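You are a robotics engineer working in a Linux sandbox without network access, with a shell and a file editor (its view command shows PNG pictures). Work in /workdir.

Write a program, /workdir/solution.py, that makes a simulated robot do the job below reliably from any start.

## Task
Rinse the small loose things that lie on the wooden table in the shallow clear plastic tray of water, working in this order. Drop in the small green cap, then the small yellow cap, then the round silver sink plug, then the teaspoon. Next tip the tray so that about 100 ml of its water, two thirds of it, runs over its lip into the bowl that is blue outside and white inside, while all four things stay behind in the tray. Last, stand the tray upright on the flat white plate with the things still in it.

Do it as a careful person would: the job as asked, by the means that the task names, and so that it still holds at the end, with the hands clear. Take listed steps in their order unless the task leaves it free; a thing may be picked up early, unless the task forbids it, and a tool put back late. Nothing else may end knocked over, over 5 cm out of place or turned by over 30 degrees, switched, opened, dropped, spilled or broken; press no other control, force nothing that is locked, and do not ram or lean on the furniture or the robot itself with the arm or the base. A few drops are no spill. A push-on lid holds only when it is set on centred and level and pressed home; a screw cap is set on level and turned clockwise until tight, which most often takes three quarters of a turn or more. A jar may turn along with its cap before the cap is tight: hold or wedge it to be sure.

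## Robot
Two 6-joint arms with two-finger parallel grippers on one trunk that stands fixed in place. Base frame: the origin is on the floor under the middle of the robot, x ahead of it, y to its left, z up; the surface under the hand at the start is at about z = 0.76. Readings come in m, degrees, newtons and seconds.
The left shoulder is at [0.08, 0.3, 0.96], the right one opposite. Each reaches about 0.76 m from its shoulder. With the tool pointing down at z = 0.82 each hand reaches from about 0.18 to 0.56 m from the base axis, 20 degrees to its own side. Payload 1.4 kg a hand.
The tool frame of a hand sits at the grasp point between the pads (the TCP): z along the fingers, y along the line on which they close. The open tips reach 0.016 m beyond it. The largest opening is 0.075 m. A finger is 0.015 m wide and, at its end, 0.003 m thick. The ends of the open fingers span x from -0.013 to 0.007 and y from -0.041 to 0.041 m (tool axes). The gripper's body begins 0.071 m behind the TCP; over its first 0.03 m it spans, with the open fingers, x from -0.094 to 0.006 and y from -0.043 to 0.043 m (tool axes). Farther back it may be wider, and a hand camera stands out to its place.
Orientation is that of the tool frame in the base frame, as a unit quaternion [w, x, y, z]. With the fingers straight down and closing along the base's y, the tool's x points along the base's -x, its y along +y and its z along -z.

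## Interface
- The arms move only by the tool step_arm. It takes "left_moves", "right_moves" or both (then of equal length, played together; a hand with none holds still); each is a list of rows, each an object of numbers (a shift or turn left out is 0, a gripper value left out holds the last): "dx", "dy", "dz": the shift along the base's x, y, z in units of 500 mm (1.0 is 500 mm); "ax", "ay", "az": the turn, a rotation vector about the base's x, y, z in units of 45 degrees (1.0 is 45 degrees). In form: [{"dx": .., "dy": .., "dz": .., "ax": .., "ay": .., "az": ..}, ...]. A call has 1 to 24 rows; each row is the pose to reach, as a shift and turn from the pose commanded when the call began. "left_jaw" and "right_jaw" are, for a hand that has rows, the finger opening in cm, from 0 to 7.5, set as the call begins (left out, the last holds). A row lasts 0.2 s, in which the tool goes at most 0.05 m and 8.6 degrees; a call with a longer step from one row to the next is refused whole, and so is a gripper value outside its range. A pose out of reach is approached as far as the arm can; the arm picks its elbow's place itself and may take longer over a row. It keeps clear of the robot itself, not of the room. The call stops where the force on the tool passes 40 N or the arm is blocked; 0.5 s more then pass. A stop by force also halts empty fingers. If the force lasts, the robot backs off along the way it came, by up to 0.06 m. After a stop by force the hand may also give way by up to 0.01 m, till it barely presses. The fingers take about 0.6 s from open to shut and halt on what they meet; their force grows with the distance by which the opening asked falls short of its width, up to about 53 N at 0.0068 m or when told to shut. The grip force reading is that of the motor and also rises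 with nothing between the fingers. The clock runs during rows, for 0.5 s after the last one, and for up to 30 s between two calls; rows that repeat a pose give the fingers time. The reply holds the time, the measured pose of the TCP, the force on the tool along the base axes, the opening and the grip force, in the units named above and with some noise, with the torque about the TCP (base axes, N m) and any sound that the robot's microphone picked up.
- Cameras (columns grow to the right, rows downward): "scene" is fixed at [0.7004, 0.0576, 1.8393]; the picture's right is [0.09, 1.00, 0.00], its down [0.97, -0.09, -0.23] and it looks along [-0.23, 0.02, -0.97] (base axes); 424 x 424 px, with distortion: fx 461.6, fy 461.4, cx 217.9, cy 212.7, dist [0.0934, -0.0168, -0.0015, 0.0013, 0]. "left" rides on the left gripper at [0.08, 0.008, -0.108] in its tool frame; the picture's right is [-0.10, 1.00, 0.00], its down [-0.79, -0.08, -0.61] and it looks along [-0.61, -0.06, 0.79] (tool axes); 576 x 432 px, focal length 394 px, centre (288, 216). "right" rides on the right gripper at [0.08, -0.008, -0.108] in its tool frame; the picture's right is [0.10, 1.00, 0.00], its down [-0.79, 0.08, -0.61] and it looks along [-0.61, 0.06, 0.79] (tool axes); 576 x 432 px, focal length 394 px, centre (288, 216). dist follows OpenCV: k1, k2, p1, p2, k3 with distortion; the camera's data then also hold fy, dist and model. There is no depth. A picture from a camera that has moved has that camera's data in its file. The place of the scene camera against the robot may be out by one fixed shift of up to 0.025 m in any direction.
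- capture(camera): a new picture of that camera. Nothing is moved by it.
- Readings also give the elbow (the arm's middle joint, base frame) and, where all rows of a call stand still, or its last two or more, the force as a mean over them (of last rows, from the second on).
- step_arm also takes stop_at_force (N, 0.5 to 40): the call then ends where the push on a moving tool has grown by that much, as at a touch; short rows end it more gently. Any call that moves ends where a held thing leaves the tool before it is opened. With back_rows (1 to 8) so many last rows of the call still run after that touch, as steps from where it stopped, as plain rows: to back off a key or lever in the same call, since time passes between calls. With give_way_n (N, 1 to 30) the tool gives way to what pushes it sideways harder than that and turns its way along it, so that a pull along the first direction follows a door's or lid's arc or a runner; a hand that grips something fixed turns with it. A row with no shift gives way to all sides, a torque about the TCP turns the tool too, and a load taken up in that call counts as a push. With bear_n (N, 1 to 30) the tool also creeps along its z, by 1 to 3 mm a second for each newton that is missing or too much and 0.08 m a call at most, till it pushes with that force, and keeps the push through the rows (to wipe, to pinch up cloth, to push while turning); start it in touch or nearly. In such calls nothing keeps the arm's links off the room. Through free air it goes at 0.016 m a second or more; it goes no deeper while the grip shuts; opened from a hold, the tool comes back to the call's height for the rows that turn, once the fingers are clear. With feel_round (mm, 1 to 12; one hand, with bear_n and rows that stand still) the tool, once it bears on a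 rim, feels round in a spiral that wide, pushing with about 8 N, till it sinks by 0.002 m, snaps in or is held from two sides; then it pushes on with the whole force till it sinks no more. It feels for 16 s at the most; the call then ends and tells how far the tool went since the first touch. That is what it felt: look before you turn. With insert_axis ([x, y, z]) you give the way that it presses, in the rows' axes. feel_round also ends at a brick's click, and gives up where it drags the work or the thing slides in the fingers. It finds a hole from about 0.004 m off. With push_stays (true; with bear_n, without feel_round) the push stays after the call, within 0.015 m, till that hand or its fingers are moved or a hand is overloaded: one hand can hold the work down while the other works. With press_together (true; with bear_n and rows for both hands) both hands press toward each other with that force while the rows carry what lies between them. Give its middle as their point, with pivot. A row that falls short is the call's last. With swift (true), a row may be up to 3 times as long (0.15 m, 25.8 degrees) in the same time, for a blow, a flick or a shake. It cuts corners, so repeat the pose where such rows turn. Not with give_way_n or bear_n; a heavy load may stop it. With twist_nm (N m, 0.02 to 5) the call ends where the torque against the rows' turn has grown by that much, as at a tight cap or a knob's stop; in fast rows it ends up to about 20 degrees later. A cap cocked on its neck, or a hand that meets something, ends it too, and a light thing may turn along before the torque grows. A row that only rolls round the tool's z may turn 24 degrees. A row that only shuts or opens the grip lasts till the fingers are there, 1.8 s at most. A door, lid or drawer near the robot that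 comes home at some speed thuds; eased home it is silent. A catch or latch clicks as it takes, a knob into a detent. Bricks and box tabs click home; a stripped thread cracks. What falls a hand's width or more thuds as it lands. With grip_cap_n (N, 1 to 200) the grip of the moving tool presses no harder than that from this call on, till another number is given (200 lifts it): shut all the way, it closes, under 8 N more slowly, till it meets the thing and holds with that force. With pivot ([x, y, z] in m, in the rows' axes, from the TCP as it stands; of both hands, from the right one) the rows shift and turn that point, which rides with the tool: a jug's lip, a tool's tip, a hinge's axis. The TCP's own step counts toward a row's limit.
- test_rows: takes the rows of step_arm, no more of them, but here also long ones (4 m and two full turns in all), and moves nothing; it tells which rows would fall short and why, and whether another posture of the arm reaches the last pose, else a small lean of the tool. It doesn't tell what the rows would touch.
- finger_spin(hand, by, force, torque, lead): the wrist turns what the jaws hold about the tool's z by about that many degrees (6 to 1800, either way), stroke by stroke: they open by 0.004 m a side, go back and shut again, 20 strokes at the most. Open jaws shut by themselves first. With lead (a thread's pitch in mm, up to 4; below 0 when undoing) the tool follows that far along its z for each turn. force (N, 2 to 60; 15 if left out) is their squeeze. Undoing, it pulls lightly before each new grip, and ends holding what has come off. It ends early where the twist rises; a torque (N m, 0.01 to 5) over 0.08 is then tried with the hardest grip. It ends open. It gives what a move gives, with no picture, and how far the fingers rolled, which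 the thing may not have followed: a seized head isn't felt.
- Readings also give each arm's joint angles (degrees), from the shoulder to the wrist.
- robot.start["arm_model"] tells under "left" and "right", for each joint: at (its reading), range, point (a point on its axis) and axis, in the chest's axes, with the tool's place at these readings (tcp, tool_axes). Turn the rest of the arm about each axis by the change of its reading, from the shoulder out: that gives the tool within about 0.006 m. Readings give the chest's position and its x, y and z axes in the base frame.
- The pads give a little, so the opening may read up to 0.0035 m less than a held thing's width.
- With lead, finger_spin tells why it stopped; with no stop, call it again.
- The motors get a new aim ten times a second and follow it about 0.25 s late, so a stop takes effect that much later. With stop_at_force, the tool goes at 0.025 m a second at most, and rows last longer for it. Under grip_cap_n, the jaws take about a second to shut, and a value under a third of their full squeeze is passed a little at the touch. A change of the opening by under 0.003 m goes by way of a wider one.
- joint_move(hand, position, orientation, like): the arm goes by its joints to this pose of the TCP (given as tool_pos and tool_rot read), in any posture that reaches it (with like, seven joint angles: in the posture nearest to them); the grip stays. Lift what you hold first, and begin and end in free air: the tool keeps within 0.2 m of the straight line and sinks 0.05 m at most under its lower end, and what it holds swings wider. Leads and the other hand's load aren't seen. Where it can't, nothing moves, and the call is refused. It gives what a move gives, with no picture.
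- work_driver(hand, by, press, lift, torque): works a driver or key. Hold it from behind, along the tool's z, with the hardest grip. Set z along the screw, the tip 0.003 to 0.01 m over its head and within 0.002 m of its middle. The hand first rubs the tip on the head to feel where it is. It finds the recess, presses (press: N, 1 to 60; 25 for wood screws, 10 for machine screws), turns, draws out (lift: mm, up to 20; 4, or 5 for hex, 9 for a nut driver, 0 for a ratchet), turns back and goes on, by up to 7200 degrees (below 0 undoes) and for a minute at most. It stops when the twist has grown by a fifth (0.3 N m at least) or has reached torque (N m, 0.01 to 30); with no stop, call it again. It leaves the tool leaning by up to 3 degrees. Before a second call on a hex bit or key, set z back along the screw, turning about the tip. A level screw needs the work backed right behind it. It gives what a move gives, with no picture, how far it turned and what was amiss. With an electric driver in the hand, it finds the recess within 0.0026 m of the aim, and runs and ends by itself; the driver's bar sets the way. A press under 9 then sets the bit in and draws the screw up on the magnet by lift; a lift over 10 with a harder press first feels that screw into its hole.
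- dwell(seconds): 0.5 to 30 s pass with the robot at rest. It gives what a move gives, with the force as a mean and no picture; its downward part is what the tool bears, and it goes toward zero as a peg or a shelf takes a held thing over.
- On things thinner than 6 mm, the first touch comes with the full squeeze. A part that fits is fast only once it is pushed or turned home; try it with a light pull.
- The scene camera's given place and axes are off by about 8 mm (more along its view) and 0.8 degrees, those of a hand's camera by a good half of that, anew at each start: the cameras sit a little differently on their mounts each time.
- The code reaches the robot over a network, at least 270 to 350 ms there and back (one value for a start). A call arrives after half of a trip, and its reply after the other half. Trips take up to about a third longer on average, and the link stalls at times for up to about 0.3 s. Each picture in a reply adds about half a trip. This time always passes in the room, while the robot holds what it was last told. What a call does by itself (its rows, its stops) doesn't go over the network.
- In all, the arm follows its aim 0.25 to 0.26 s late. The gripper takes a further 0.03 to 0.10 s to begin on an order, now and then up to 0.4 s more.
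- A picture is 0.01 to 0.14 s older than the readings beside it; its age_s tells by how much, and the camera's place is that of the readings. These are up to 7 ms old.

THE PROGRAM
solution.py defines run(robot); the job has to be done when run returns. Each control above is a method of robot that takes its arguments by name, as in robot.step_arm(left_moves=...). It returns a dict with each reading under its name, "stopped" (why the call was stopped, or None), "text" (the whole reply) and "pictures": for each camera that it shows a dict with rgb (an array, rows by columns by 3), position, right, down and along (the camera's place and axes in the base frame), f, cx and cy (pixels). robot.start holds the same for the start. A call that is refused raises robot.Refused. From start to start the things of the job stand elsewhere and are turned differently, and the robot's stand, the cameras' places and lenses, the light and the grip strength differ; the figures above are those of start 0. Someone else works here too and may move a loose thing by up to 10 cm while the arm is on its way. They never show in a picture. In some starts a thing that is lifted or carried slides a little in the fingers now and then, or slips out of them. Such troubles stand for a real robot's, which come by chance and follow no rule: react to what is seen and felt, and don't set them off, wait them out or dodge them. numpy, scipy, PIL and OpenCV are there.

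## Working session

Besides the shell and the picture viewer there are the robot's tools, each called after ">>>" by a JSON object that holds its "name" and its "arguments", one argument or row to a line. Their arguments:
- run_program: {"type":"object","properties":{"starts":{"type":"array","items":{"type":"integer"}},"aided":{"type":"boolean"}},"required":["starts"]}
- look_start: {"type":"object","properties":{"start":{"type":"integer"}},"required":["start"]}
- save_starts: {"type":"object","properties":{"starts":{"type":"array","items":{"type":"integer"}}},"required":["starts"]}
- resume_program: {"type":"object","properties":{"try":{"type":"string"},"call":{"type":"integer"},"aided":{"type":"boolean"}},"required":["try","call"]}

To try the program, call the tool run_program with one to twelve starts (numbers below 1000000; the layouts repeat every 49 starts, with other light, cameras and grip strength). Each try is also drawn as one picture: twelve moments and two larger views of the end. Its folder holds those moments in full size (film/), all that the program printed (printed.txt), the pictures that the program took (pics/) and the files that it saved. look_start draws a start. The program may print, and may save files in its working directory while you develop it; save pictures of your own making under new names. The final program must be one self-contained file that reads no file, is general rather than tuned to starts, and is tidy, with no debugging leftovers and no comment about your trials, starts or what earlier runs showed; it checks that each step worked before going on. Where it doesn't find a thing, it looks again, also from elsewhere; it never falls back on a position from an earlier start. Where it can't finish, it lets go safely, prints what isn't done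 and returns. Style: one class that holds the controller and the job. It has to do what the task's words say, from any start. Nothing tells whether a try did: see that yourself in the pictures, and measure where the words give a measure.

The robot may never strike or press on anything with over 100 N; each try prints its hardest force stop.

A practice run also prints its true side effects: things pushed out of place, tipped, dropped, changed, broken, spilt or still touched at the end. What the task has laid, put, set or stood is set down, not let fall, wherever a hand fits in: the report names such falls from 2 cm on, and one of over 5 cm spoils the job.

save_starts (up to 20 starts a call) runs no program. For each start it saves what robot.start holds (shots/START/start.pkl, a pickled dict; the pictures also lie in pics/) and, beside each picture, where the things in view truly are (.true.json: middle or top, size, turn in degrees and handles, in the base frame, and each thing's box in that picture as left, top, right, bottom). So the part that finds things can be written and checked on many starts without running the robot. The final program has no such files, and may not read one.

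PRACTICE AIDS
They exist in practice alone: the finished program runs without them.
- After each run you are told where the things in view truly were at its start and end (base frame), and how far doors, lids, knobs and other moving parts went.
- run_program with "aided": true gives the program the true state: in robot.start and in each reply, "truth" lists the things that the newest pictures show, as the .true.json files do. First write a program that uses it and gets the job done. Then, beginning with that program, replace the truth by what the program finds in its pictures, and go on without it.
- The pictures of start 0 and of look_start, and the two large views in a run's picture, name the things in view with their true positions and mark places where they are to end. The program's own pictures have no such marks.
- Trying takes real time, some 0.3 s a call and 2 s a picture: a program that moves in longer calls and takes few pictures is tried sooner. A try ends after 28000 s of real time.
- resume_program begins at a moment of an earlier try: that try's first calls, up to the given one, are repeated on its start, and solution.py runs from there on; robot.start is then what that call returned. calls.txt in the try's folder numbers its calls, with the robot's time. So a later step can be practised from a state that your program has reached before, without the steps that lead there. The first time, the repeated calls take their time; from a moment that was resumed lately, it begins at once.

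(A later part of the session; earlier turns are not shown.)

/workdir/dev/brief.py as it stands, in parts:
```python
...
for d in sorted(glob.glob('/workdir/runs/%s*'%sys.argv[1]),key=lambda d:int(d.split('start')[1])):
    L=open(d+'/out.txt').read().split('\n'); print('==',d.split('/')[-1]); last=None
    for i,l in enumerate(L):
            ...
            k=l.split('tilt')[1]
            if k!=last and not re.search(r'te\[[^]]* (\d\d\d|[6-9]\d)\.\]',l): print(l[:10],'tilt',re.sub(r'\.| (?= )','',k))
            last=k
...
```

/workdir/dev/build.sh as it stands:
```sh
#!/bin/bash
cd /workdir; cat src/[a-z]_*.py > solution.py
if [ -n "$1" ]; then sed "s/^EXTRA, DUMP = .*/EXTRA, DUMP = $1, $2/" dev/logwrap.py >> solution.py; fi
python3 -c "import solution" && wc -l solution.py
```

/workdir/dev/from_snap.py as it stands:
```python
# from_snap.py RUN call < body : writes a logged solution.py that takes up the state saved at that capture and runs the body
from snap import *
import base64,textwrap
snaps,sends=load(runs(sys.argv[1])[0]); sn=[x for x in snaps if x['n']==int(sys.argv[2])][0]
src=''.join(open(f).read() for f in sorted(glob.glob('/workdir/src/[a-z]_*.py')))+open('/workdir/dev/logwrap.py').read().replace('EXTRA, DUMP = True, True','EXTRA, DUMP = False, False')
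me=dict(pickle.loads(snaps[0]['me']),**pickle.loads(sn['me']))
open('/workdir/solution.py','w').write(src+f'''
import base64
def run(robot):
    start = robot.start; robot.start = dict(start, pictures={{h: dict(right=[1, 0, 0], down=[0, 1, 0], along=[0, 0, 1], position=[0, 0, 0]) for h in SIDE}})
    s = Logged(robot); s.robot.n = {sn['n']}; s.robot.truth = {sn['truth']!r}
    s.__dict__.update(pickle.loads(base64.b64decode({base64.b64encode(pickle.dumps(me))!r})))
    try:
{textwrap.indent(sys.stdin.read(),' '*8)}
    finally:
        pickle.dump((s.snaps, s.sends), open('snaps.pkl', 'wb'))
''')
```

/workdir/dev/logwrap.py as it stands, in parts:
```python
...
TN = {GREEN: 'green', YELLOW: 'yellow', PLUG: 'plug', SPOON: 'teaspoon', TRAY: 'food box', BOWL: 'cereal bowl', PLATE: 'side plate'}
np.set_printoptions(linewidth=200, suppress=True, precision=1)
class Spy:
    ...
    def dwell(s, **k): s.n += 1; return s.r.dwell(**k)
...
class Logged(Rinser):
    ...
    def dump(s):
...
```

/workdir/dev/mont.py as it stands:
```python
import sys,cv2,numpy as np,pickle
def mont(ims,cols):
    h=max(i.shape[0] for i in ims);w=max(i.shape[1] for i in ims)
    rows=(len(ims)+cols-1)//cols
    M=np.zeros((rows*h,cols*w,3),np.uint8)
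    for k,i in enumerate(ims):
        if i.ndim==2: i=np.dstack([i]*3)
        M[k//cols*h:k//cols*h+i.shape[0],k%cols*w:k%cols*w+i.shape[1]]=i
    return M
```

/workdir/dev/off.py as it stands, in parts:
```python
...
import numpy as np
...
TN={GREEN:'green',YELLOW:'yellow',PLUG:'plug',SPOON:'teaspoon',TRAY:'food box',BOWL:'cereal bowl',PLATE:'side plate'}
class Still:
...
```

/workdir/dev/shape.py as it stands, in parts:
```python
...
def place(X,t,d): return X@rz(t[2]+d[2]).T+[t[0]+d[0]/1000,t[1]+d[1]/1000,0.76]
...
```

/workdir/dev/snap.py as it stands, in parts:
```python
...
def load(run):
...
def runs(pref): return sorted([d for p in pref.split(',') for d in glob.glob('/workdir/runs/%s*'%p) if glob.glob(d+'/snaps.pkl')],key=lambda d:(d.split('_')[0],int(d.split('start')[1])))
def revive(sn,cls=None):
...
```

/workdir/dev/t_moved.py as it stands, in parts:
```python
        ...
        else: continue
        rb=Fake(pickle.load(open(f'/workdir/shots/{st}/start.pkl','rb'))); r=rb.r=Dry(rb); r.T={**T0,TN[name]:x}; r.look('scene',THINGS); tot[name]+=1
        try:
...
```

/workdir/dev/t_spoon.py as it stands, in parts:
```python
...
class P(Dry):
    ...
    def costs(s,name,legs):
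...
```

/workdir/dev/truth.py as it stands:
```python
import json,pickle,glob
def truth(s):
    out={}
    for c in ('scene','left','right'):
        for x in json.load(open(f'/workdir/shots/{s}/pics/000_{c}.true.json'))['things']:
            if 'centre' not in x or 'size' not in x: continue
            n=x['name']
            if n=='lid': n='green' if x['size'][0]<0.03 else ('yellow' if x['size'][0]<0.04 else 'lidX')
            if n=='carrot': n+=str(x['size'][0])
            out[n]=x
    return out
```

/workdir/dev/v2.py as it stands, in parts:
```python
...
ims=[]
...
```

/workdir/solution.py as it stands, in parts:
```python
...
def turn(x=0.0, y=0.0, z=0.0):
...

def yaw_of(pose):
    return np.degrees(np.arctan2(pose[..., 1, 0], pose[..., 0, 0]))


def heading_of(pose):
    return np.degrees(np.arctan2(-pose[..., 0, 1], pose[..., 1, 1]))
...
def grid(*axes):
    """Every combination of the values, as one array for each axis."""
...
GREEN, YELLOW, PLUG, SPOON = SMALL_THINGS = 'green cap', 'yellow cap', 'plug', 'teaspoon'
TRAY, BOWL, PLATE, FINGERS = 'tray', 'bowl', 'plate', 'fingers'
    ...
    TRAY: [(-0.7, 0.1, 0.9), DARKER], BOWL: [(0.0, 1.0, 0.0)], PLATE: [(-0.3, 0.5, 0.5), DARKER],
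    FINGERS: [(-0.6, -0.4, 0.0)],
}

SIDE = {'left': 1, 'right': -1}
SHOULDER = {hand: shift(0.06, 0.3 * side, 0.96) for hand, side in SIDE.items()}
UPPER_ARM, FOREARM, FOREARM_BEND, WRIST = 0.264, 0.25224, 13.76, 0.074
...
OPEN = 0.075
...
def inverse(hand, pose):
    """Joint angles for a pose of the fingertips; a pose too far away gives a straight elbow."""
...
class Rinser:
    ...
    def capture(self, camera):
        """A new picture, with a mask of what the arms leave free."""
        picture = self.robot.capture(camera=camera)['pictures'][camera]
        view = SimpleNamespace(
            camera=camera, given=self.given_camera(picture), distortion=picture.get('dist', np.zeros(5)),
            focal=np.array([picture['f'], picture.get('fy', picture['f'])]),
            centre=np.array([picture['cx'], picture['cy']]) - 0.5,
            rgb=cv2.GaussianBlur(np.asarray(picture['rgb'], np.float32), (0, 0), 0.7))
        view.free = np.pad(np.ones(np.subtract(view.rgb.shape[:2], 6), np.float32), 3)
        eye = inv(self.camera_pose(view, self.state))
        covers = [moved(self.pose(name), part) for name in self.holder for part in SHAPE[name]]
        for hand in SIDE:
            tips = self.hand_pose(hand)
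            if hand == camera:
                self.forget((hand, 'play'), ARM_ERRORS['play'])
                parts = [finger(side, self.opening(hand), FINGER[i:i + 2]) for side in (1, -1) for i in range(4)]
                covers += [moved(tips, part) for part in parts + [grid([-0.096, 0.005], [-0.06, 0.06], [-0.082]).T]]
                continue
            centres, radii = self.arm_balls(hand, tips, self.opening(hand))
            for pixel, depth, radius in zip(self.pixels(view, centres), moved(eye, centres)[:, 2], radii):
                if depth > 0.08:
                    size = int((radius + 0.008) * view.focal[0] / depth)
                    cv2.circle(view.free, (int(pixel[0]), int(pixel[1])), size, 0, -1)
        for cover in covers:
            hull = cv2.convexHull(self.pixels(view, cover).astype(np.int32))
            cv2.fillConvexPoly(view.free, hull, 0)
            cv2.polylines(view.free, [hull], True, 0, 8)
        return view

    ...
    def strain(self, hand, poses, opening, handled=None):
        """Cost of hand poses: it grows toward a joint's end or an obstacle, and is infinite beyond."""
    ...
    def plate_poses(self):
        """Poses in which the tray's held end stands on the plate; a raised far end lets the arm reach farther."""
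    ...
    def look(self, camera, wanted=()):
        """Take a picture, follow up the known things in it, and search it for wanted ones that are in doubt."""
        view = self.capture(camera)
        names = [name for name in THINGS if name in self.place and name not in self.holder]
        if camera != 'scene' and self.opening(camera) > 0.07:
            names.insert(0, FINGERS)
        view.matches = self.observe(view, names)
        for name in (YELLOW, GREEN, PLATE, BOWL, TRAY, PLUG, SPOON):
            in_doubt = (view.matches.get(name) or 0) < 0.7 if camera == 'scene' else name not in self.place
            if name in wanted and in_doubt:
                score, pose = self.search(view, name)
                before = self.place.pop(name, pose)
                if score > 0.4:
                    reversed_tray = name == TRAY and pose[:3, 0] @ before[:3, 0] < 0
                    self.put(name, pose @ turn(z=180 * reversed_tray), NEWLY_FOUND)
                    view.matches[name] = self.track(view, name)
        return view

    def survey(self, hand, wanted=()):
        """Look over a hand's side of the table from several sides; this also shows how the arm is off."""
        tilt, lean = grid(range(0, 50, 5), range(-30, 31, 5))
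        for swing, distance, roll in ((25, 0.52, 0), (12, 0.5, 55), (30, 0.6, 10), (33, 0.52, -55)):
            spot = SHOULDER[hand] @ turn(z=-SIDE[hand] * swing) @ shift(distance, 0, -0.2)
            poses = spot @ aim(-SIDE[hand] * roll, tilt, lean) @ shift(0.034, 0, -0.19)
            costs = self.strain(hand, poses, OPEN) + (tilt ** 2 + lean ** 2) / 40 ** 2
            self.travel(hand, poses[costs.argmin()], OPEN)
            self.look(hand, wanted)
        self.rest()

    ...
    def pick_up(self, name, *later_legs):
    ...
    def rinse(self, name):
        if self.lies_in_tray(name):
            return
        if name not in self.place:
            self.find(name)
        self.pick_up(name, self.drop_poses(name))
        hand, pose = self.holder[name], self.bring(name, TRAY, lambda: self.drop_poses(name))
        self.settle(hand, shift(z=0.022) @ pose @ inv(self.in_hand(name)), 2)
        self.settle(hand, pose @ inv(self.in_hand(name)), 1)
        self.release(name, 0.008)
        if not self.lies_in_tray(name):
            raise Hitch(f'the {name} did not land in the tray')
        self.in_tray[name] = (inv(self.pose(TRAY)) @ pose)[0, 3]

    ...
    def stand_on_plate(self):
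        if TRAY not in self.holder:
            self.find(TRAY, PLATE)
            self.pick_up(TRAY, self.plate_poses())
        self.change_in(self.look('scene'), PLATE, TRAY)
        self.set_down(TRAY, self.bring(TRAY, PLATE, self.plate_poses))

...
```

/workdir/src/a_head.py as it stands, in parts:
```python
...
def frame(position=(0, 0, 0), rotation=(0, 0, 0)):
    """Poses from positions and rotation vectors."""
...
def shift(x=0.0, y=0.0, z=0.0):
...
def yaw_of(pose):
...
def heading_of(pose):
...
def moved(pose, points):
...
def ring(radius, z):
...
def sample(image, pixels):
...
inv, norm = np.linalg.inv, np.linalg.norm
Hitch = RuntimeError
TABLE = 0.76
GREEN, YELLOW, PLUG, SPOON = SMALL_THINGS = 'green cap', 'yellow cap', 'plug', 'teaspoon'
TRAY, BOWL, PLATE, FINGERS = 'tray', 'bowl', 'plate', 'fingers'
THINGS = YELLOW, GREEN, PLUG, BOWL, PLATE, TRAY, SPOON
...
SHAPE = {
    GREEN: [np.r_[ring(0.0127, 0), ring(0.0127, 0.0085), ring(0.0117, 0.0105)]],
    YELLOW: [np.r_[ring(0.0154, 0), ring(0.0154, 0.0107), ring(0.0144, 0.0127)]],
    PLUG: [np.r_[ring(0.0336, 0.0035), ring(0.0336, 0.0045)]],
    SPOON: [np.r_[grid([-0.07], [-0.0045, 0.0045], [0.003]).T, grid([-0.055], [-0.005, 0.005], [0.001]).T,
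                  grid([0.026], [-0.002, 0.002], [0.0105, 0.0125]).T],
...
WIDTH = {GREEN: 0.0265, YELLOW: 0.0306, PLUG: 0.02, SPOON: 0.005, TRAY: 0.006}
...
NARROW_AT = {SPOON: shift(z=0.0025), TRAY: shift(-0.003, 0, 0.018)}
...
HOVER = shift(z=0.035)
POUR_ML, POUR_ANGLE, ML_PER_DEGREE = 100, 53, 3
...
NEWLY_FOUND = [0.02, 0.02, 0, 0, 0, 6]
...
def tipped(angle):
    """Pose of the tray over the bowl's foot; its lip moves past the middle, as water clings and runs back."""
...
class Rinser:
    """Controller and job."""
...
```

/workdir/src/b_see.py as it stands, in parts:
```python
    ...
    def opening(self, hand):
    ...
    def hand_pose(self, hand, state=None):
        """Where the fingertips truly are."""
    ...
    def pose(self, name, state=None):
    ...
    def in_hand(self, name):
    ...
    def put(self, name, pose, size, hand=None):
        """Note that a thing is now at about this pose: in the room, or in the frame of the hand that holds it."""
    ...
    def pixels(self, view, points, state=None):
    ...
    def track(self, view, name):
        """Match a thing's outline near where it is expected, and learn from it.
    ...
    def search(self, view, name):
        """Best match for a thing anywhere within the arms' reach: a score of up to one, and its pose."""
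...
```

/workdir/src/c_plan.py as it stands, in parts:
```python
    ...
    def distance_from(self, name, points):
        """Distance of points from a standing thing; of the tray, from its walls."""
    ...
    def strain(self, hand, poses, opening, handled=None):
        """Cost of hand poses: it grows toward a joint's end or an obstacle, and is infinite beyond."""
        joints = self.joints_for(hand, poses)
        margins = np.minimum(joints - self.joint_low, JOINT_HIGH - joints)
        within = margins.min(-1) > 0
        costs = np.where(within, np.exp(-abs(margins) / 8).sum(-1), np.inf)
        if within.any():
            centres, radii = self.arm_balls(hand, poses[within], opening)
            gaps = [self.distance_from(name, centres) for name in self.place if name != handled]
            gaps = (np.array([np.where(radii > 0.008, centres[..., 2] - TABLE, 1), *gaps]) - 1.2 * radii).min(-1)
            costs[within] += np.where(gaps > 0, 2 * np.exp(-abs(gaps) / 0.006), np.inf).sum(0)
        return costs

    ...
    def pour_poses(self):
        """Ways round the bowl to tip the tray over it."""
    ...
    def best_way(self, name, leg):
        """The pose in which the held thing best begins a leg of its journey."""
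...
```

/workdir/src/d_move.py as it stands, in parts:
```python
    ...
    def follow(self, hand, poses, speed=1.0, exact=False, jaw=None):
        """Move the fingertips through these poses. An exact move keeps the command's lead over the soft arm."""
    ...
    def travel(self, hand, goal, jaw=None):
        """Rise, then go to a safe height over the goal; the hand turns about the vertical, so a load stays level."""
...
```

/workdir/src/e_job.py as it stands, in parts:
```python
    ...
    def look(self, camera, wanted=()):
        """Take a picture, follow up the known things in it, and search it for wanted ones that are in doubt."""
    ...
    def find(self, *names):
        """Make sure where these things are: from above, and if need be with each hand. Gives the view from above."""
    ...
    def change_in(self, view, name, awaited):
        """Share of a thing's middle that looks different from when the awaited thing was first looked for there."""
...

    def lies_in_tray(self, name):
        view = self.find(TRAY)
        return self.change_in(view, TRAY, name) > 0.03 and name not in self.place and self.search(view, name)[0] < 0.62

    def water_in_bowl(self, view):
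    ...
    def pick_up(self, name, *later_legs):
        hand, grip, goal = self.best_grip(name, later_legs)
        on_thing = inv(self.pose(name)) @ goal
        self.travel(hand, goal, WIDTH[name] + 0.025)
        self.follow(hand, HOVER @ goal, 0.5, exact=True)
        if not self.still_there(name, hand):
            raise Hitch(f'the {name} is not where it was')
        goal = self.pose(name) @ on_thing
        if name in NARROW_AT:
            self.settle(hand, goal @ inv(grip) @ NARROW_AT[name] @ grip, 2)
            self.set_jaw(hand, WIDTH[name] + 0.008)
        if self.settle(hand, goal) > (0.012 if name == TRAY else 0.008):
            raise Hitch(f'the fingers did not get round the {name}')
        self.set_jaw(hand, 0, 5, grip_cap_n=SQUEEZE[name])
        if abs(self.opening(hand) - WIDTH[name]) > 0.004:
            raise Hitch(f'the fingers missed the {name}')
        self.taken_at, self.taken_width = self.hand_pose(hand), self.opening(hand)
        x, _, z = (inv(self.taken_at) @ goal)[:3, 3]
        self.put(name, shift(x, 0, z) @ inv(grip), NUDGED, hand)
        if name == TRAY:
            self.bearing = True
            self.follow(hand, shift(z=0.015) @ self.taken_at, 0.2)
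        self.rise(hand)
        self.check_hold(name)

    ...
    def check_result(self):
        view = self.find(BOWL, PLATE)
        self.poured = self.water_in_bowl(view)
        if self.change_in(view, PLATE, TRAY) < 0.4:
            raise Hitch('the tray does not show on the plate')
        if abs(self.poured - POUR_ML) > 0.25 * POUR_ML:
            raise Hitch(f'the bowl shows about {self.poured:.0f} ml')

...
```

```bash
cd /workdir && python3 - <<'E'
def sub(f,a,b):
    s=open(f).read(); assert s.count(a)==1,(f,a,s.count(a)); open(f,'w').write(s.replace(a,b))
A,B,C,D,E=['src/%s.py'%n for n in 'a_head b_see c_plan d_move e_job'.split()]
sub(C,'''            gaps = [self.distance_from(name, centres) for name in self.place if name != handled]
            gaps = (np.array([np.where(radii > 0.008, centres[..., 2] - TABLE, 1), *gaps]) - 1.2 * radii).min(-1)
            costs[within] += np.where(gaps > 0, 2 * np.exp(-abs(gaps) / 0.006), np.inf).sum(0)
''','''            distances = {name: self.distance_from(name, centres) for name in self.place if name != handled}
            distances['table'] = np.where(radii > 0.008, centres[..., 2] - TABLE, 1)
            for name, distance in distances.items():
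                gaps = (distance - 1.2 * radii).min(-1)
                touching = 4 - gaps / 0.002 if name in SMALL_THINGS else np.inf
                costs[within] += np.where(gaps > 0, 2 * np.exp(-abs(gaps) / 0.006), touching)
''')
sub(C,"it grows toward a joint's end or an obstacle, and is infinite beyond.","it grows toward a joint's end or an obstacle, and is infinite where they bar the way.")
sub(E,'''        self.travel(hand, goal, WIDTH[name] + 0.025)
        self.follow(hand, HOVER @ goal, 0.5, exact=True)
''','''        lead_in = inv(grip) @ NARROW_AT.get(name, frame()) @ grip
        self.travel(hand, goal, WIDTH[name] + 0.025)
        self.follow(hand, HOVER @ goal @ lead_in, 0.5, exact=True)
''')
sub(E,"goal @ inv(grip) @ NARROW_AT[name] @ grip, 2)","goal @ lead_in, 2)")
sub(E,'''    def lies_in_tray(self, name):
        view = self.find(TRAY)
        return self.change_in(view, TRAY, name) > 0.03 and name not in self.place and self.search(view, name)[0] < 0.62
''','''    def lies_on_table(self, view, name):
        return name in self.place or self.search(view, name)[0] > 0.62

    def lies_in_tray(self, name):
        view = self.find(TRAY)
        return self.change_in(view, TRAY, name) > 0.03 and not self.lies_on_table(view, name)

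    def blots_in_bowl(self, view):
        """Share of the bowl's white inside that looks coloured or dark."""
        points = np.concatenate([ring(radius, 0.02) for radius in 0.042 * np.sqrt(np.arange(0.02, 1, 0.05))])
        colours = sample(view.rgb, self.pixels(view, moved(self.pose(BOWL), points))[None])[0]
        return ((colours / (np.median(colours, 0) + 1)).min(1) < 0.6).mean()
''')
sub(E,'''        if abs(self.poured - POUR_ML) > 0.25 * POUR_ML:
''','''        if self.blots_in_bowl(view) > 0.04 or any(self.lies_on_table(view, name) for name in SMALL_THINGS):
            raise Hitch('one of the small things is no longer in the tray')
        if abs(self.poured - POUR_ML) > 0.25 * POUR_ML:
''')
E
dev/build.sh False False; cd dev; python3 - <<'E'
from snap import *
for d in runs('014,027,034'):
    S=[x for x in load(d)[0] if 'check_result' in x['stack']]
    if not S: continue
    r=revive(S[-1]); v=r.look('scene',{BOWL,PLATE}); print(d[-11:],'%.3f'%r.blots_in_bowl(v),*['%.2f'%r.search(v,n)[0] for n in SMALL_THINGS],end=' | ')
E
python3 from_snap.py 027_start64 111 <<'E'
hand = s.holder[TRAY]; p = s.best_way(TRAY, s.pour_poses()) @ inv(tipped(0))
Rinser.follow(s, hand, p @ tipped(np.linspace(10, 88, 9)) @ inv(s.in_hand(TRAY)), 0.4); s.robot.dwell(seconds=2)
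Rinser.follow(s, hand, shift(z=0.04) @ p @ tipped(np.linspace(88, 0, 9)) @ inv(s.in_hand(TRAY)), 0.6)
s.travel(hand, s.taken_at); print('blots', s.blots_in_bowl(s.look('scene')))
E
```

```text
1059 solution.py
/014_start2 0.001 0.13 0.07 0.22 0.21 | 014_start10 0.000 0.13 0.04 0.21 0.31 | 014_start18 0.000 0.04 0.08 0.27 0.30 | 014_start19 0.000 0.05 0.05 0.40 0.31 | 014_start31 0.000 0.24 0.04 0.19 0.20 | 014_start38 0.000 0.24 0.10 0.40 0.30 | 014_start39 0.000 0.27 0.11 0.25 0.25 | 014_start50 0.000 0.20 0.02 0.24 0.22 | 014_start53 0.000 0.07 0.02 0.35 0.25 | 014_start54 0.000 0.28 0.07 0.45 0.26 | 014_start56 0.001 0.25 0.07 0.26 0.20 | 027_start10 0.000 0.11 0.04 0.21 0.34 | 027_start19 0.000 0.05 0.06 0.37 0.27 | 027_start26 0.001 0.11 0.08 0.37 0.29 | 027_start54 0.000 0.27 0.10 0.41 0.26 | 027_start57 0.000 0.14 0.02 0.20 0.21 | 027_start58 0.000 0.05 0.03 0.18 0.16 | 027_start60 0.000 0.10 0.03 0.22 0.22 | 027_start61 0.000 0.13 0.05 0.21 0.26 | 027_start64 0.000 0.15 0.05 0.24 0.18 | 027_start70 0.000 0.16 0.02 0.24 0.23 | 027_start73 0.000 0.06 0.10 0.25 0.22 | 027_start77 0.000 0.03 0.03 0.35 0.26 | 34_start111 0.000 0.27 0.15 0.26 0.23 | 34_start114 0.000 0.03 0.07 0.35 0.21 | 34_start115 0.000 0.03 0.08 0.29 0.24 | 34_start118 0.000 0.22 0.08 0.35 0.22 | 34_start120 0.000 0.17 0.02 0.32 0.23 | 34_start121 0.000 0.23 0.10 0.25 0.26 | 34_start123 0.000 0.16 0.05 0.21 0.24 | 34_start125 0.000 0.04 0.07 0.28 0.30 | 34_start127 0.000 0.27 0.08 0.26 0.18 | 34_start128 0.000 0.26 0.05 0.22 0.25 | 34_start130 0.000 0.21 0.06 0.23 0.26 | 34_start131 0.000 0.19 0.04 0.29 0.21 | 
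```

>>> {"name": "resume_program", "arguments": {
  "try": "027_start64",
  "call": 111
}}

```text
start 64: the program ran to its end; ended at 255 s after 7 calls; force stops 0; side effects: food box is still touched; picture: runs/035_start64/film.png
truly, at the start (base frame, m): lid middle [0.62, -0.06, 0.765], turned -180.0 degrees; food box top [0.569, 0.069, 0.764], turned -30.0 degrees; lid middle [0.52, -0.06, 0.766], turned -180.0 degrees; plug middle [0.492, -0.15, 0.773], turned 162.0 degrees; teaspoon middle [0.613, -0.197, 0.767], turned -57.0 degrees; food box middle [0.569, 0.069, 0.79], turned -30.0 degrees; cereal bowl middle [0.509, 0.257, 0.794], turned -104.0 degrees; side plate middle [0.73, 0.28, 0.77], turned -180.0 degrees; rice cake pack middle [0.75, -0.15, 0.784], turned -175.0 degrees; carrot middle [0.77, -0.42, 0.778], turned -80.0 degrees; ginger root middle [0.76, 0.1, 0.774], turned -110.0 degrees; film tail middle [0.74, -0.038, 0.771], turned to -0.0 degrees (shut 0.0, open -110.0)
truly, at the end (base frame, m): food box top [0.575, 0.064, 0.896], turned -31.0 degrees; plug middle [0.596, 0.051, 0.921], turned 114.0 degrees; teaspoon middle [0.493, 0.098, 0.767], turned 5.0 degrees; food box middle [0.573, 0.065, 0.922], turned -31.0 degrees; cereal bowl middle [0.509, 0.257, 0.794], turned -105.0 degrees; side plate middle [0.73, 0.28, 0.77], turned -180.0 degrees; ginger root middle [0.76, 0.1, 0.774], turned -110.0 degrees; film tail middle [0.74, -0.038, 0.771], turned to -0.0 degrees (shut 0.0, open -110.0); rice cake pack middle [0.75, -0.15, 0.784], turned -175.0 degrees; tomato middle [0.922, 0.116, 0.786], turned -34.0 degrees; tomato middle [0.916, 0.194, 0.785], turned -79.0 degrees
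truly, parts that move: film tail turns from 0 (shut) to -110 (open) degrees: -0 at the start, -0 to -0 on the way, -0 at the end
blots 0.0
```

```bash
cd /workdir/dev && cat > t_sp2.py <<'E'
from snap import *
import re
for d in runs(sys.argv[1]):
    S,sends=load(d); L=open(d+'/out.txt').read().split('\n')
    sn=[x for x in S if 'bring' in x['stack'] and SPOON in pickle.loads(x['me'])['holder']]
    if not sn: continue
    sn=sn[-1]; r=revive(sn); g=inv(r.in_hand(SPOON)); pre=revive([x for x in S if 'pick_up' in x['stack'] and x['n']<sn['n']][-1])
    yaw=(yaw_of(r.taken_at@r.in_hand(SPOON))-yaw_of(pre.pose(SPOON))+180)%360-180; h=r.holder[SPOON]
    land=[l for l in L if 'te[' in l and int(l.split()[0])>sn['n']+2][0]; end=[l for l in L if '   tray [' in l][-1]
    print(d[-11:],'head %4d lean %3d tilt %2d yaw %3d z %.1f open %.1f'%(heading_of(g),np.degrees(np.arcsin(g[2,1])),abs(np.degrees(np.arcsin(g[0,2]))),yaw,1000*(r.taken_at[2,3]-TABLE),1000*r.opening(h)),'| drop lean %3d roll %3d true tilt %3d |'%(np.degrees(np.arcsin(r.hand_pose(h)[2,1])),np.degrees(np.arcsin(r.pose(SPOON)[2,1])),sn['truth']['teaspoon']['tilt']),*[re.sub(r'\.| (?= )','',l.split('te[')[-1])[-24:] for l in (land,end)])
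E
python3 t_sp2.py 014,027,034
```

```text
/014_start2 head    0 lean  12 tilt 38 yaw   0 z 7.1 open 4.8 | drop lean  29 roll  18 true tilt  19 | -0 15 24] t5 y0  1 14 23] t4 y-1
014_start10 head    0 lean  24 tilt 28 yaw   9 z 8.8 open 2.2 | drop lean  41 roll  17 true tilt  46 |  -3 -18 29] t21 y173  0 -14 13] t41 y177
014_start18 head  180 lean -11 tilt 38 yaw   0 z 7.5 open 5.1 | drop lean -11 roll   0 true tilt  11 |  -1 -15 23] t23 y178  0 -12 14] t6 y179
014_start19 head    0 lean   0 tilt 38 yaw   0 z 6.5 open 5.0 | drop lean -18 roll -18 true tilt  19 |  -0 -14 25] t9 y1 -25 -13 40] t33 y-8
014_start31 head  180 lean  11 tilt 15 yaw   0 z 6.6 open 5.2 | drop lean  29 roll -17 true tilt  20 | -0 15 27] t26 y183  -2 -14 21] t26 y2
014_start38 head  180 lean   0 tilt 38 yaw   0 z 5.7 open 5.1 | drop lean  17 roll -17 true tilt  20 |  1 -13 26] t13 y1  1 14 21] t15 y180
014_start39 head    0 lean   0 tilt 27 yaw   0 z 5.5 open 5.2 | drop lean  18 roll  18 true tilt  21 |  2 14 26] t18 y0  -1 -15 23] t6 y179
014_start50 head  180 lean  11 tilt 15 yaw   0 z 6.7 open 5.1 | drop lean  29 roll -18 true tilt  21 |  2 -14 27] t17 y3  0 -12 22] t11 y0
014_start53 head  180 lean -11 tilt 38 yaw -10 z 8.9 open 4.9 | drop lean -12 roll   1 true tilt  41 |  1 -16 27] t24 y182  1 15 19] t11 y0
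014_start54 head  180 lean -12 tilt 27 yaw  12 z 13.1 open 1.6 | drop lean -11 roll   0 true tilt 106 |  -1 -23 36] t161 y171 -46 -38 61] t94 y124
014_start56 head  180 lean -24 tilt 15 yaw   0 z 8.1 open 2.2 | drop lean -24 roll   0 true tilt  63 | -2 -7 28] t4 y169  2 8 28] t9 y-11
027_start10 head  180 lean  -9 tilt 38 yaw -35 z 7.2 open 5.0 | drop lean   8 roll -17 true tilt  13 |  0 -15 23] t16 y3  0 -14 22] t16 y3
027_start19 head    0 lean   0 tilt 38 yaw   0 z 6.2 open 4.7 | drop lean -18 roll -18 true tilt  28 |  1 -15 24] t19 y3  -3 -11 24] t13 y2
027_start26 head  180 lean   0 tilt 27 yaw -11 z 6.3 open 5.0 | drop lean  17 roll -17 true tilt  11 |  0 15 25] t21 y182  -2 -14 21] t10 y-1
027_start54 head  180 lean  10 tilt 27 yaw  11 z 7.7 open 5.1 | drop lean  -8 roll  17 true tilt  13 |  -1 -15 27] t26 y176  -1 -15 26] t4 y178
027_start57 head    0 lean -27 tilt 38 yaw -25 z 8.5 open 1.9 | drop lean   8 roll  36 true tilt 100 |  -2 -14 23] t11 y177 -2 14 23] t16 y-1
027_start58 head  180 lean   9 tilt 38 yaw  22 z 7.0 open 4.8 | drop lean  27 roll -17 true tilt  39 | -1 14 21] t22 y182  1 -16 23] t26 y5
027_start60 head  180 lean   9 tilt 38 yaw   0 z 7.4 open 4.6 | drop lean  27 roll -18 true tilt  22 |  2 -15 23] t34 y3 -1 16 22] t26 y184
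027_start61 head  180 lean   0 tilt 38 yaw   0 z 6.6 open 4.9 | drop lean  18 roll -18 true tilt  18 |  2 17 24] t33 y179  2 14 20] t20 y182
027_start64 head    0 lean   9 tilt 38 yaw   0 z 6.9 open 4.7 | drop lean  28 roll  18 true tilt  25 |  -1 -14 24] t10 y177  1 16 25] t19 y-6
027_start70 head  180 lean   0 tilt 27 yaw   1 z 7.0 open 5.1 | drop lean  18 roll -18 true tilt  20 | -2 14 20] t23 y182  -1 -14 21] t21 y2
027_start73 head  180 lean  -9 tilt 38 yaw -13 z 7.9 open 4.6 | drop lean   7 roll -17 true tilt  11 | -0 16 29] t42 y182  1 -14 17] t14 y2
027_start77 head    0 lean   0 tilt 38 yaw   0 z 6.3 open 4.8 | drop lean  17 roll  17 true tilt  27 | -1 16 27] t8 y2  -3 -17 24] t13 y179
34_start111 head  180 lean   0 tilt 27 yaw   0 z 6.0 open 4.9 | drop lean  17 roll -17 true tilt  24 | -0 14 27] t8 y181  3 13 21] t22 y183
34_start114 head    0 lean   0 tilt 27 yaw   0 z 5.9 open 4.7 | drop lean -18 roll -18 true tilt  10 |  1 -14 25] t27 y1  4 11 22] t17 y176
34_start115 head    0 lean   0 tilt 27 yaw   0 z 5.8 open 4.8 | drop lean -36 roll -36 true tilt  36 |  0 -13 23] t29 y2  2 14 22] t12 y180
34_start118 head  180 lean   0 tilt 27 yaw -11 z 7.1 open 4.8 | drop lean  18 roll -18 true tilt  18 |  1 -14 27] t15 y2  -3 -13 21] t19 y-1
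34_start120 head  180 lean   0 tilt 27 yaw   0 z 7.3 open 5.1 | drop lean  18 roll -18 true tilt  21 |  -1 -15 26] t16 y0  -1 -16 26] t20 y0
34_start121 head    0 lean  10 tilt 27 yaw  12 z 7.8 open 2.0 | drop lean  27 roll  18 true tilt  61 |  -1 -12 27] t8 y174  2 13 25] t9 y-4
34_start123 head  180 lean   0 tilt 27 yaw   0 z 5.9 open 5.0 | drop lean  17 roll -17 true tilt  16 |  -1 -13 26] t17 y0  2 14 21] t14 y181
34_start125 head    0 lean   9 tilt 38 yaw   0 z 7.3 open 4.7 | drop lean  28 roll  18 true tilt  25 |  0 -15 27] t6 y180  1 15 25] t6 y-1
34_start127 head  180 lean   0 tilt 27 yaw   0 z 7.1 open 5.1 | drop lean  17 roll -17 true tilt  22 |  1 15 26] t7 y179  -1 -14 21] t41 y4
34_start128 head    0 lean   0 tilt 38 yaw  -1 z 5.2 open 4.8 | drop lean -18 roll -18 true tilt  22 |  1 -15 25] t36 y3  3 15 22] t16 y180
34_start130 head  180 lean   0 tilt 15 yaw   0 z 5.6 open 5.0 | drop lean -35 roll  35 true tilt  37 |  -2 -15 26] t5 y177  -1 -15 25] t9 y177
34_start131 head  180 lean   0 tilt 38 yaw  13 z 6.4 open 4.8 | drop lean  18 roll -18 true tilt  32 |  -1 -15 27] t7 y-1  2 13 20] t9 y179
```

```bash
cd /workdir && grep -v "   tray \[\|joints allow" runs/014_start54/out.txt | awk '$1>=115 && $1<=130' | grep -v "search\|change" | cut -c1-130; cd dev; python3 - <<'E'
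from snap import *
S,_=load(runs('014_start54')[0])
for sn in S:
    if 92<sn['n']<130: print(sn['n'],sn['truth']['teaspoon']['centre'],sn['truth']['teaspoon']['yaw'],sn['truth']['teaspoon']['tilt'])
for d in runs('027,034'):
    S=[x for x in load(d)[0] if 'check_result' in x['stack']]
    r=revive(S[-1]); v=r.look('scene',{BOWL,PLATE}); print('%.2f'%r.search(v,TRAY)[0],end=' ')
E
python3 v2.py 4 0.9 014_start54:115,118
```

```text
115 238.6 look scene bow91 pla96 tra97 tea92
115 238.6 GRIP teaspoon right q [  7.  62.  59.  40. -24. -76.] real 289
118 248.6 look right bow-- pla83 tra59 tea89
118 248.6 still teaspoon True [-3.4  1.3 -1. ] y1 -> [-6.1 -5.3 -1. ] y3
121 254.1 settle r [ 3.7  8.2 42.1] -> 3 [-0.2  3.4  2.1] [ 0.9 -0.   0.4]
122 257.1 shut 0.0016 31.6
127 265.3 look scene bow90 pla97 tra99
127 265.3 still tray True [-1.  -3.   0.5] y-1 -> [-1.5 -3.2  0.5] y-1 held [-7.  -2.8  3.4] y-6 tilt 106
129 268.8 settle r [ 0.6  0.  12.5] -> 2 [0.5 1.7 4.7] [ 0.3 -0.5 -0. ]
130 270.4 settle r [ 0.5  1.7 26.7] -> 1 [1.4 4.7 8.5] [ 0.8 -0.2  0.5]
93 [0.637, -0.344, 0.767] 106.0 18
96 [0.637, -0.344, 0.767] 106.0 18
108 [0.641, -0.145, 0.768] -109.0 176
109 [0.641, -0.145, 0.768] -109.0 176
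112 [0.618, -0.204, 0.768] -109.0 176
115 [0.618, -0.204, 0.768] -109.0 176
118 [0.618, -0.204, 0.768] -109.0 176
127 [0.531, -0.023, 0.849] -76.0 106
0.36 0.53 0.56 0.44 0.40 0.33 0.37 0.43 0.36 0.53 0.31 0.40 0.39 0.42 0.42 0.56 0.61 0.36 0.33 0.44 0.39 0.34 0.46 0.34 
```

View /workdir/dev/m.png

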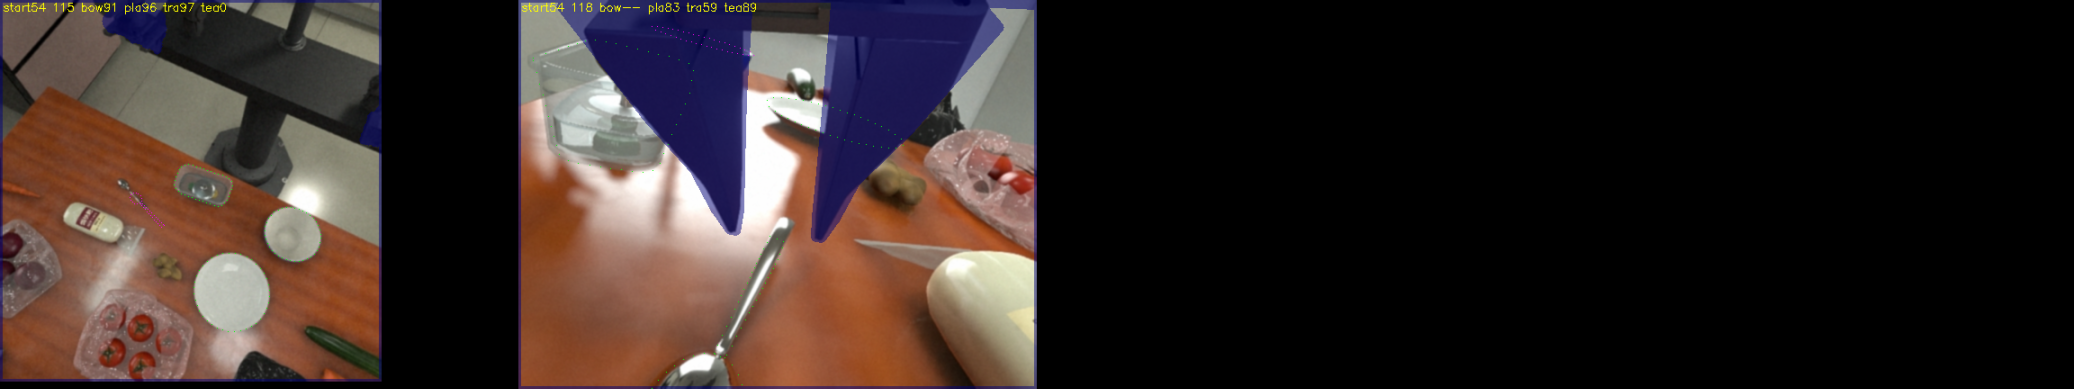

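```bash
cd /workdir/dev && cat > t_sc.py <<'E'
from off import *
out=[]
for st in eval(sys.argv[1]):
    start=pickle.load(open(f'/workdir/shots/{st}/start.pkl','rb')); r=Rinser(Still(start)); T=truth(st); rec={}
    o=r.search
    def s(v,n):
        x=o(v,n); rec[n]=x; return x
    r.search=s; v=r.look('scene',THINGS)
    for n in THINGS:
        ok=rec[n][1] is not None and norm(rec[n][1][:2,3]-T[TN[n]]['centre'][:2])<0.05
        f,p=o(v,n) if n in r.place and n!=SPOON and not r.place.update(X=r.place[n]) and not SHAPE.update(X=[SHAPE[n][0]*1.3]) and not r.slot.update(X=r.slot[n]) else (0,None)
        r.place.pop('X',None); m=None
        if f>0.4:
            keep=r.place[n],r.state.copy(),r.spread.copy(); r.put(n,p,NEWLY_FOUND); m=r.track(v,n); r.place[n],r.state,r.spread=keep
        out.append((st,n,rec[n][0],ok,v.matches.get(n),f,m))
pickle.dump(out,open(sys.argv[2],'wb'))
E
(python3 t_sc.py 'range(40)' /tmp/s1.pkl & python3 t_sc.py 'range(49,89)' /tmp/s2.pkl; wait); python3 - <<'E'
import pickle,numpy as np
o=pickle.load(open('/tmp/s1.pkl','rb'))+pickle.load(open('/tmp/s2.pkl','rb'))
for n in dict.fromkeys(x[1] for x in o):
    X=[x for x in o if x[1]==n]
    print(n,'wrong',[(x[0],round(float(x[2]),2)) for x in X if not x[3]],'low true',[(x[0],round(float(x[2]),2),round(float(x[4] or 0),2)) for x in sorted(X,key=lambda x:x[2]) if x[3]][:6],'\n    false',[(round(float(x[5]),2),round(float(x[6] or 0),2)) for x in sorted(X,key=lambda x:-x[5])[:10]])
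E
cd ..; for n in "green cap" "yellow cap" plug teaspoon tray bowl plate; do echo -n "$n: "; for d in runs/013* runs/014* runs/027* runs/034*; do grep -m1 "search $n" $d/out.txt | grep -o " [01]\.[0-9][0-9] "; done | sort -n | head -6 | tr -d '\n'; echo; done
```

```text
yellow cap wrong [] low true [(62, 0.73, 1.0), (17, 0.92, 1.0), (1, 0.95, 1.0), (64, 0.95, 1.0), (19, 0.96, 1.0), (16, 0.96, 1.0)] 
    false [(0.26, 0.0), (0.18, 0.0), (0.17, 0.0), (0.16, 0.0), (0.15, 0.0), (0.15, 0.0), (0.15, 0.0), (0.14, 0.0), (0.13, 0.0), (0.13, 0.0)]
green cap wrong [] low true [(35, 0.77, 1.0), (84, 0.85, 1.0), (76, 0.92, 1.0), (62, 0.93, 1.0), (32, 0.94, 1.0), (53, 0.94, 1.0)] 
    false [(0.29, 0.0), (0.27, 0.0), (0.27, 0.0), (0.27, 0.0), (0.27, 0.0), (0.26, 0.0), (0.26, 0.0), (0.26, 0.0), (0.26, 0.0), (0.26, 0.0)]
plug wrong [(3, 0.28), (5, 0.25), (20, 0.29), (27, 0.31), (69, 0.25), (83, 0.27)] low true [(31, 0.24, 0.0), (76, 0.33, 0.0), (81, 0.38, 0.0), (30, 0.41, 0.86), (85, 0.41, 0.98), (60, 0.5, 0.91)] 
    false [(0.53, 0.74), (0.39, 0.0), (0.39, 0.0), (0.38, 0.0), (0.37, 0.0), (0.36, 0.0), (0.36, 0.0), (0.36, 0.0), (0.35, 0.0), (0.34, 0.0)]
bowl wrong [(0, 0.29), (4, 0.35), (11, 0.31), (12, 0.3), (27, 0.34), (35, 0.27), (49, 0.36), (53, 0.32), (60, 0.29), (65, 0.32), (69, 0.4), (76, 0.31), (83, 0.32), (86, 0.31)] low true [(3, 0.23, 0.0), (37, 0.25, 0.0), (62, 0.29, 0.0), (77, 0.3, 0.0), (34, 0.32, 0.0), (84, 0.33, 0.0)] 
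    false [(0.44, 0.0), (0.41, 0.0), (0.4, 0.0), (0.38, 0.0), (0.36, 0.0), (0.35, 0.0), (0.35, 0.0), (0.34, 0.0), (0.34, 0.0), (0.33, 0.0)]
plate wrong [] low true [(19, 0.77, 0.0), (22, 0.86, 0.93), (12, 0.91, 0.96), (68, 0.92, 0.95), (58, 0.93, 0.9), (33, 0.93, 0.94)] 
    false [(0.46, 0.0), (0.46, 0.0), (0.43, 0.0), (0.41, 0.0), (0.4, 0.0), (0.38, 0.0), (0.38, 0.0), (0.37, 0.0), (0.36, 0.0), (0.36, 0.0)]
tray wrong [] low true [(35, 0.56, 0.75), (76, 0.67, 0.94), (49, 0.7, 0.79), (75, 0.73, 0.9), (60, 0.75, 0.86), (51, 0.75, 0.86)] 
    false [(0.6, 0.0), (0.59, 0.0), (0.56, 0.0), (0.56, 0.0), (0.55, 0.0), (0.53, 0.0), (0.53, 0.0), (0.53, 0.0), (0.53, 0.0), (0.53, 0.0)]
teaspoon wrong [(19, 0.36)] low true [(68, 0.25, 0.0), (79, 0.53, 0.88), (70, 0.56, 0.76), (3, 0.58, 0.82), (62, 0.63, 0.91), (63, 0.64, 0.88)] 
    false [(0.0, 0.0), (0.0, 0.0), (0.0, 0.0), (0.0, 0.0), (0.0, 0.0), (0.0, 0.0), (0.0, 0.0), (0.0, 0.0), (0.0, 0.0), (0.0, 0.0)]
green cap:  0.92  0.95  0.96  0.96  0.96  0.97 
yellow cap:  0.95  0.96  0.96  0.96  0.96  0.96 
plug:  0.45  0.63  0.69  0.71  0.75  0.80 
teaspoon:  0.60  0.61  0.64  0.65  0.68  0.69 
tray:  0.74  0.80  0.81  0.85  0.86  0.87 
bowl:  0.68  0.75  0.77  0.78  0.83  0.85 
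plate:  0.84  0.89  0.90  0.91  0.91  0.93 
```

```bash
cd /workdir/dev && cat > t_sc2.py <<'E'
from snap import *
out=[]
for d in runs(sys.argv[1]):
    for sn in [x for x in load(d)[0] if 'survey' in x['stack']]:
        r=revive(sn); v=r.look(sn['camera'])
        for n in THINGS:
            keep=r.place[n],r.state.copy(),r.spread.copy(); true=r.pose(n); del r.place[n]
            f,p=r.search(v,n); m=None
            if f>0.4: r.put(n,p,NEWLY_FOUND); m=r.track(v,n)
            r.place[n],r.state,r.spread=keep
            out.append((d[-3:],sn['n'],n,float(f),p is not None and norm((p-true)[:2,3])<0.03,float(m or 0)))
pickle.dump(out,open(sys.argv[2],'wb'))
E
(OMP_NUM_THREADS=1 python3 t_sc2.py 027 /tmp/s1.pkl & OMP_NUM_THREADS=1 python3 t_sc2.py 034 /tmp/s2.pkl; wait); cat > t_sc3.py <<'E'
import pickle,numpy as np
o=pickle.load(open('/tmp/s1.pkl','rb'))+pickle.load(open('/tmp/s2.pkl','rb'))
for n in dict.fromkeys(x[2] for x in o):
    X=[x for x in o if x[2]==n]
    best={d:max([x[3] for x in X if x[0]==d and x[4]]+[0]) for d in {x[0] for x in X}}
    print(n,'best true per run',np.round(sorted(best.values())[:8],2),'false',[(x[0],x[1],round(x[3],2),round(x[5],2)) for x in sorted(X,key=lambda x:-x[3]) if not x[4]][:6])
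E
python3 t_sc3.py
```

```text
yellow cap best true per run [0.7  0.81 0.82 0.89 0.89 0.9  0.91 0.92] false [('118', 11, 0.13, 0.0), ('118', 18, 0.12, 0.0), ('128', 14, 0.12, 0.0), ('128', 18, 0.12, 0.0), ('111', 18, 0.1, 0.0), ('t19', 18, 0.09, 0.0)]
green cap best true per run [0.83 0.84 0.85 0.87 0.87 0.88 0.9  0.9 ] false [('120', 5, 0.06, 0.0), ('t19', 18, 0.05, 0.0), ('131', 5, 0.04, 0.0), ('111', 5, 0.04, 0.0), ('t54', 5, 0.03, 0.0), ('127', 5, 0.03, 0.0)]
plug best true per run [0.   0.   0.   0.   0.   0.   0.43 0.5 ] false [('128', 7, 0.39, 0.0), ('131', 7, 0.38, 0.0), ('120', 14, 0.38, 0.0), ('120', 16, 0.37, 0.0), ('t19', 14, 0.36, 0.0), ('111', 9, 0.34, 0.0)]
bowl best true per run [0 0 0 0 0 0 0 0] false [('t10', 18, 0.93, 0.82), ('t57', 18, 0.91, 0.0), ('131', 18, 0.83, 0.0), ('t54', 18, 0.64, 0.0), ('t73', 18, 0.58, 1.0), ('t19', 18, 0.5, 0.0)]
plate best true per run [0.25 0.27 0.31 0.33 0.36 0.48 0.55 0.58] false [('118', 18, 0.59, 0.0), ('t19', 14, 0.53, 0.0), ('t60', 18, 0.52, 0.0), ('t64', 18, 0.49, 0.0), ('t57', 9, 0.42, 0.0), ('128', 20, 0.42, 0.0)]
tray best true per run [0.74 0.77 0.88 0.88 0.91 0.91 0.94 0.96] false [('120', 7, 0.65, 0.0), ('118', 7, 0.6, 0.0), ('t10', 16, 0.58, 0.0), ('120', 9, 0.58, 0.0), ('114', 7, 0.57, 0.0), ('t54', 7, 0.56, 0.0)]
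teaspoon best true per run [0.   0.   0.   0.46 0.55 0.58 0.61 0.62] false [('114', 7, 0.75, 0.0), ('t54', 9, 0.65, 0.0), ('t54', 7, 0.58, 0.0), ('t60', 7, 0.58, 0.0), ('t57', 7, 0.58, 0.0), ('t57', 9, 0.57, 0.0)]
```

```bash
cd /workdir && python3 - <<'E'
def sub(f,a,b):
    s=open(f).read(); assert s.count(a)==1,(f,a,s.count(a)); open(f,'w').write(s.replace(a,b))
A,B,C,D,E=['src/%s.py'%n for n in 'a_head b_see c_plan d_move e_job'.split()]
sub(A,'''def yaw_of(pose):
    return np.degrees(np.arctan2(pose[..., 1, 0], pose[..., 0, 0]))


''','')
for f in ('dev/logwrap.py','dev/off.py'):
    sub(f,"np.set_printoptions(","def yaw_of(pose): return np.degrees(np.arctan2(pose[..., 1, 0], pose[..., 0, 0]))\nnp.set_printoptions(")
sub(A,'''    FINGERS: [(-0.6, -0.4, 0.0)],
}
''','''    FINGERS: [(-0.6, -0.4, 0.0)],
}
# Scores of a search from which a match is worth checking, and from which it is sure.
LIKELY, SURE = 0.4, 0.65
''')
sub(E,"                if score > 0.4:\n","                if score > LIKELY:\n")
sub(E,'''                    view.matches[name] = self.track(view, name)
''','''                    view.matches[name] = self.track(view, name)
                    if not view.matches[name] and (score < SURE or camera != 'scene'):
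                        del self.place[name]
''')
sub(E,"[0] > 0.62","[0] > SURE")
sub(E,'''        tilt, lean = grid(range(0, 50, 5), range(-30, 31, 5))
''','''        tilt, lean = grid(range(0, 50, 5), range(-30, 31, 5))
        outward, nearer = ((0, 0), (15, 0.12), (-10, 0.1))[self.attempt % 3]
''')
sub(E,"turn(z=-SIDE[hand] * swing) @ shift(distance, 0, -0.2)","turn(z=SIDE[hand] * (outward - swing)) @ shift(distance - nearer, 0, -0.2)")
sub(E,"            self.find(name)\n","            self.find(name, TRAY)\n")
sub(E,'''    def lies_in_tray(self, name):
        view = self.find(TRAY)
        return self.change_in(view, TRAY, name) > 0.03 and not self.lies_on_table(view, name)
''','''    def has_arrived(self, name):
        """Whether a thing is gone from the table and shows where it belongs."""
        target, share = (PLATE, 0.4) if name == TRAY else (TRAY, 0.03)
        view = self.find(target)
        return self.change_in(view, target, name) > share and not self.lies_on_table(view, name)
''')
s=open(E).read().replace('self.lies_in_tray(','self.has_arrived('); open(E,'w').write(s)
sub(E,'''        for hand in SIDE:
            self.survey(hand)
''','''        for hand in SIDE:
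            self.survey(hand)
        self.change_in(self.find(PLATE), PLATE, TRAY)
''')
sub(E,'''            self.find(TRAY, PLATE)
            self.pick_up(TRAY, self.plate_poses())
        self.change_in(self.look('scene'), PLATE, TRAY)
''','''            if self.has_arrived(TRAY):
                return
            self.find(TRAY, PLATE)
            self.pick_up(TRAY, self.plate_poses())
''')
E
dev/build.sh False False; cat >> solution.py <<'E'
_search = Logged.search
def search(s, view, name):
    return (0.0, None) if name == PLUG and view.camera == 'scene' else _search(s, view, name)
Logged.search = search
Logged.pour = Logged.stand_on_plate = Logged.check_result = lambda s: None
SMALL = SMALL_THINGS
_rinse = Logged.rinse
Logged.rinse = lambda s, n: _rinse(s, n) if n == PLUG else None
E
cd dev; python3 - <<'E'
from off import *
r=Rinser(Still(pickle.load(open('/workdir/shots/0/start.pkl','rb'))))
r.rest=lambda:None; r.look=lambda *a:None
r.travel=lambda h,p,j:print(r.attempt,h,p[:3,3],inverse(h,p).round(),r.strain(h,p[None],OPEN))
for r.attempt in range(3): r.survey('right')
E
```

```text
1065 solution.py
0 right [ 0.46 -0.11  0.93] [25. 33. 68. 63.  0. -0.] [0.1]
0 right [ 0.49 -0.24  0.94] [ 11.  29.  75.  62.  -3. -56.] [0.08]
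0 right [ 0.49 -0.07  0.92] [ 27.  36.  69.  50.  -6. -12.] [0.03]
0 right [ 0.43 -0.04  0.94] [28. 32. 71. 62. -6. 51.] [0.08]
1 right [ 0.39 -0.24  0.94] [10. 14. 94. 62. -0. -0.] [0.07]
1 right [ 0.4  -0.35  0.95] [ -3.  13.  94.  65.  -1. -55.] [0.11]
1 right [ 0.45 -0.21  0.93] [ 13.  24.  82.  59.  -3. -12.] [0.05]
1 right [ 0.38 -0.17  0.94] [15. 11. 98. 60. -2. 52.] [0.06]
2 right [ 0.35 -0.1   0.94] [35. 18. 88. 63. -0. -0.] [0.09]
2 right [ 0.39 -0.19  0.94] [ 25.  11.  98.  60.   2. -52.] [0.06]
2 right [ 0.39 -0.04  0.93] [ 38.  29.  75.  61.  -3. -12.] [0.08]
2 right [ 0.31 -0.03  0.94] [40. 16. 93. 61. -2. 52.] [0.08]
```

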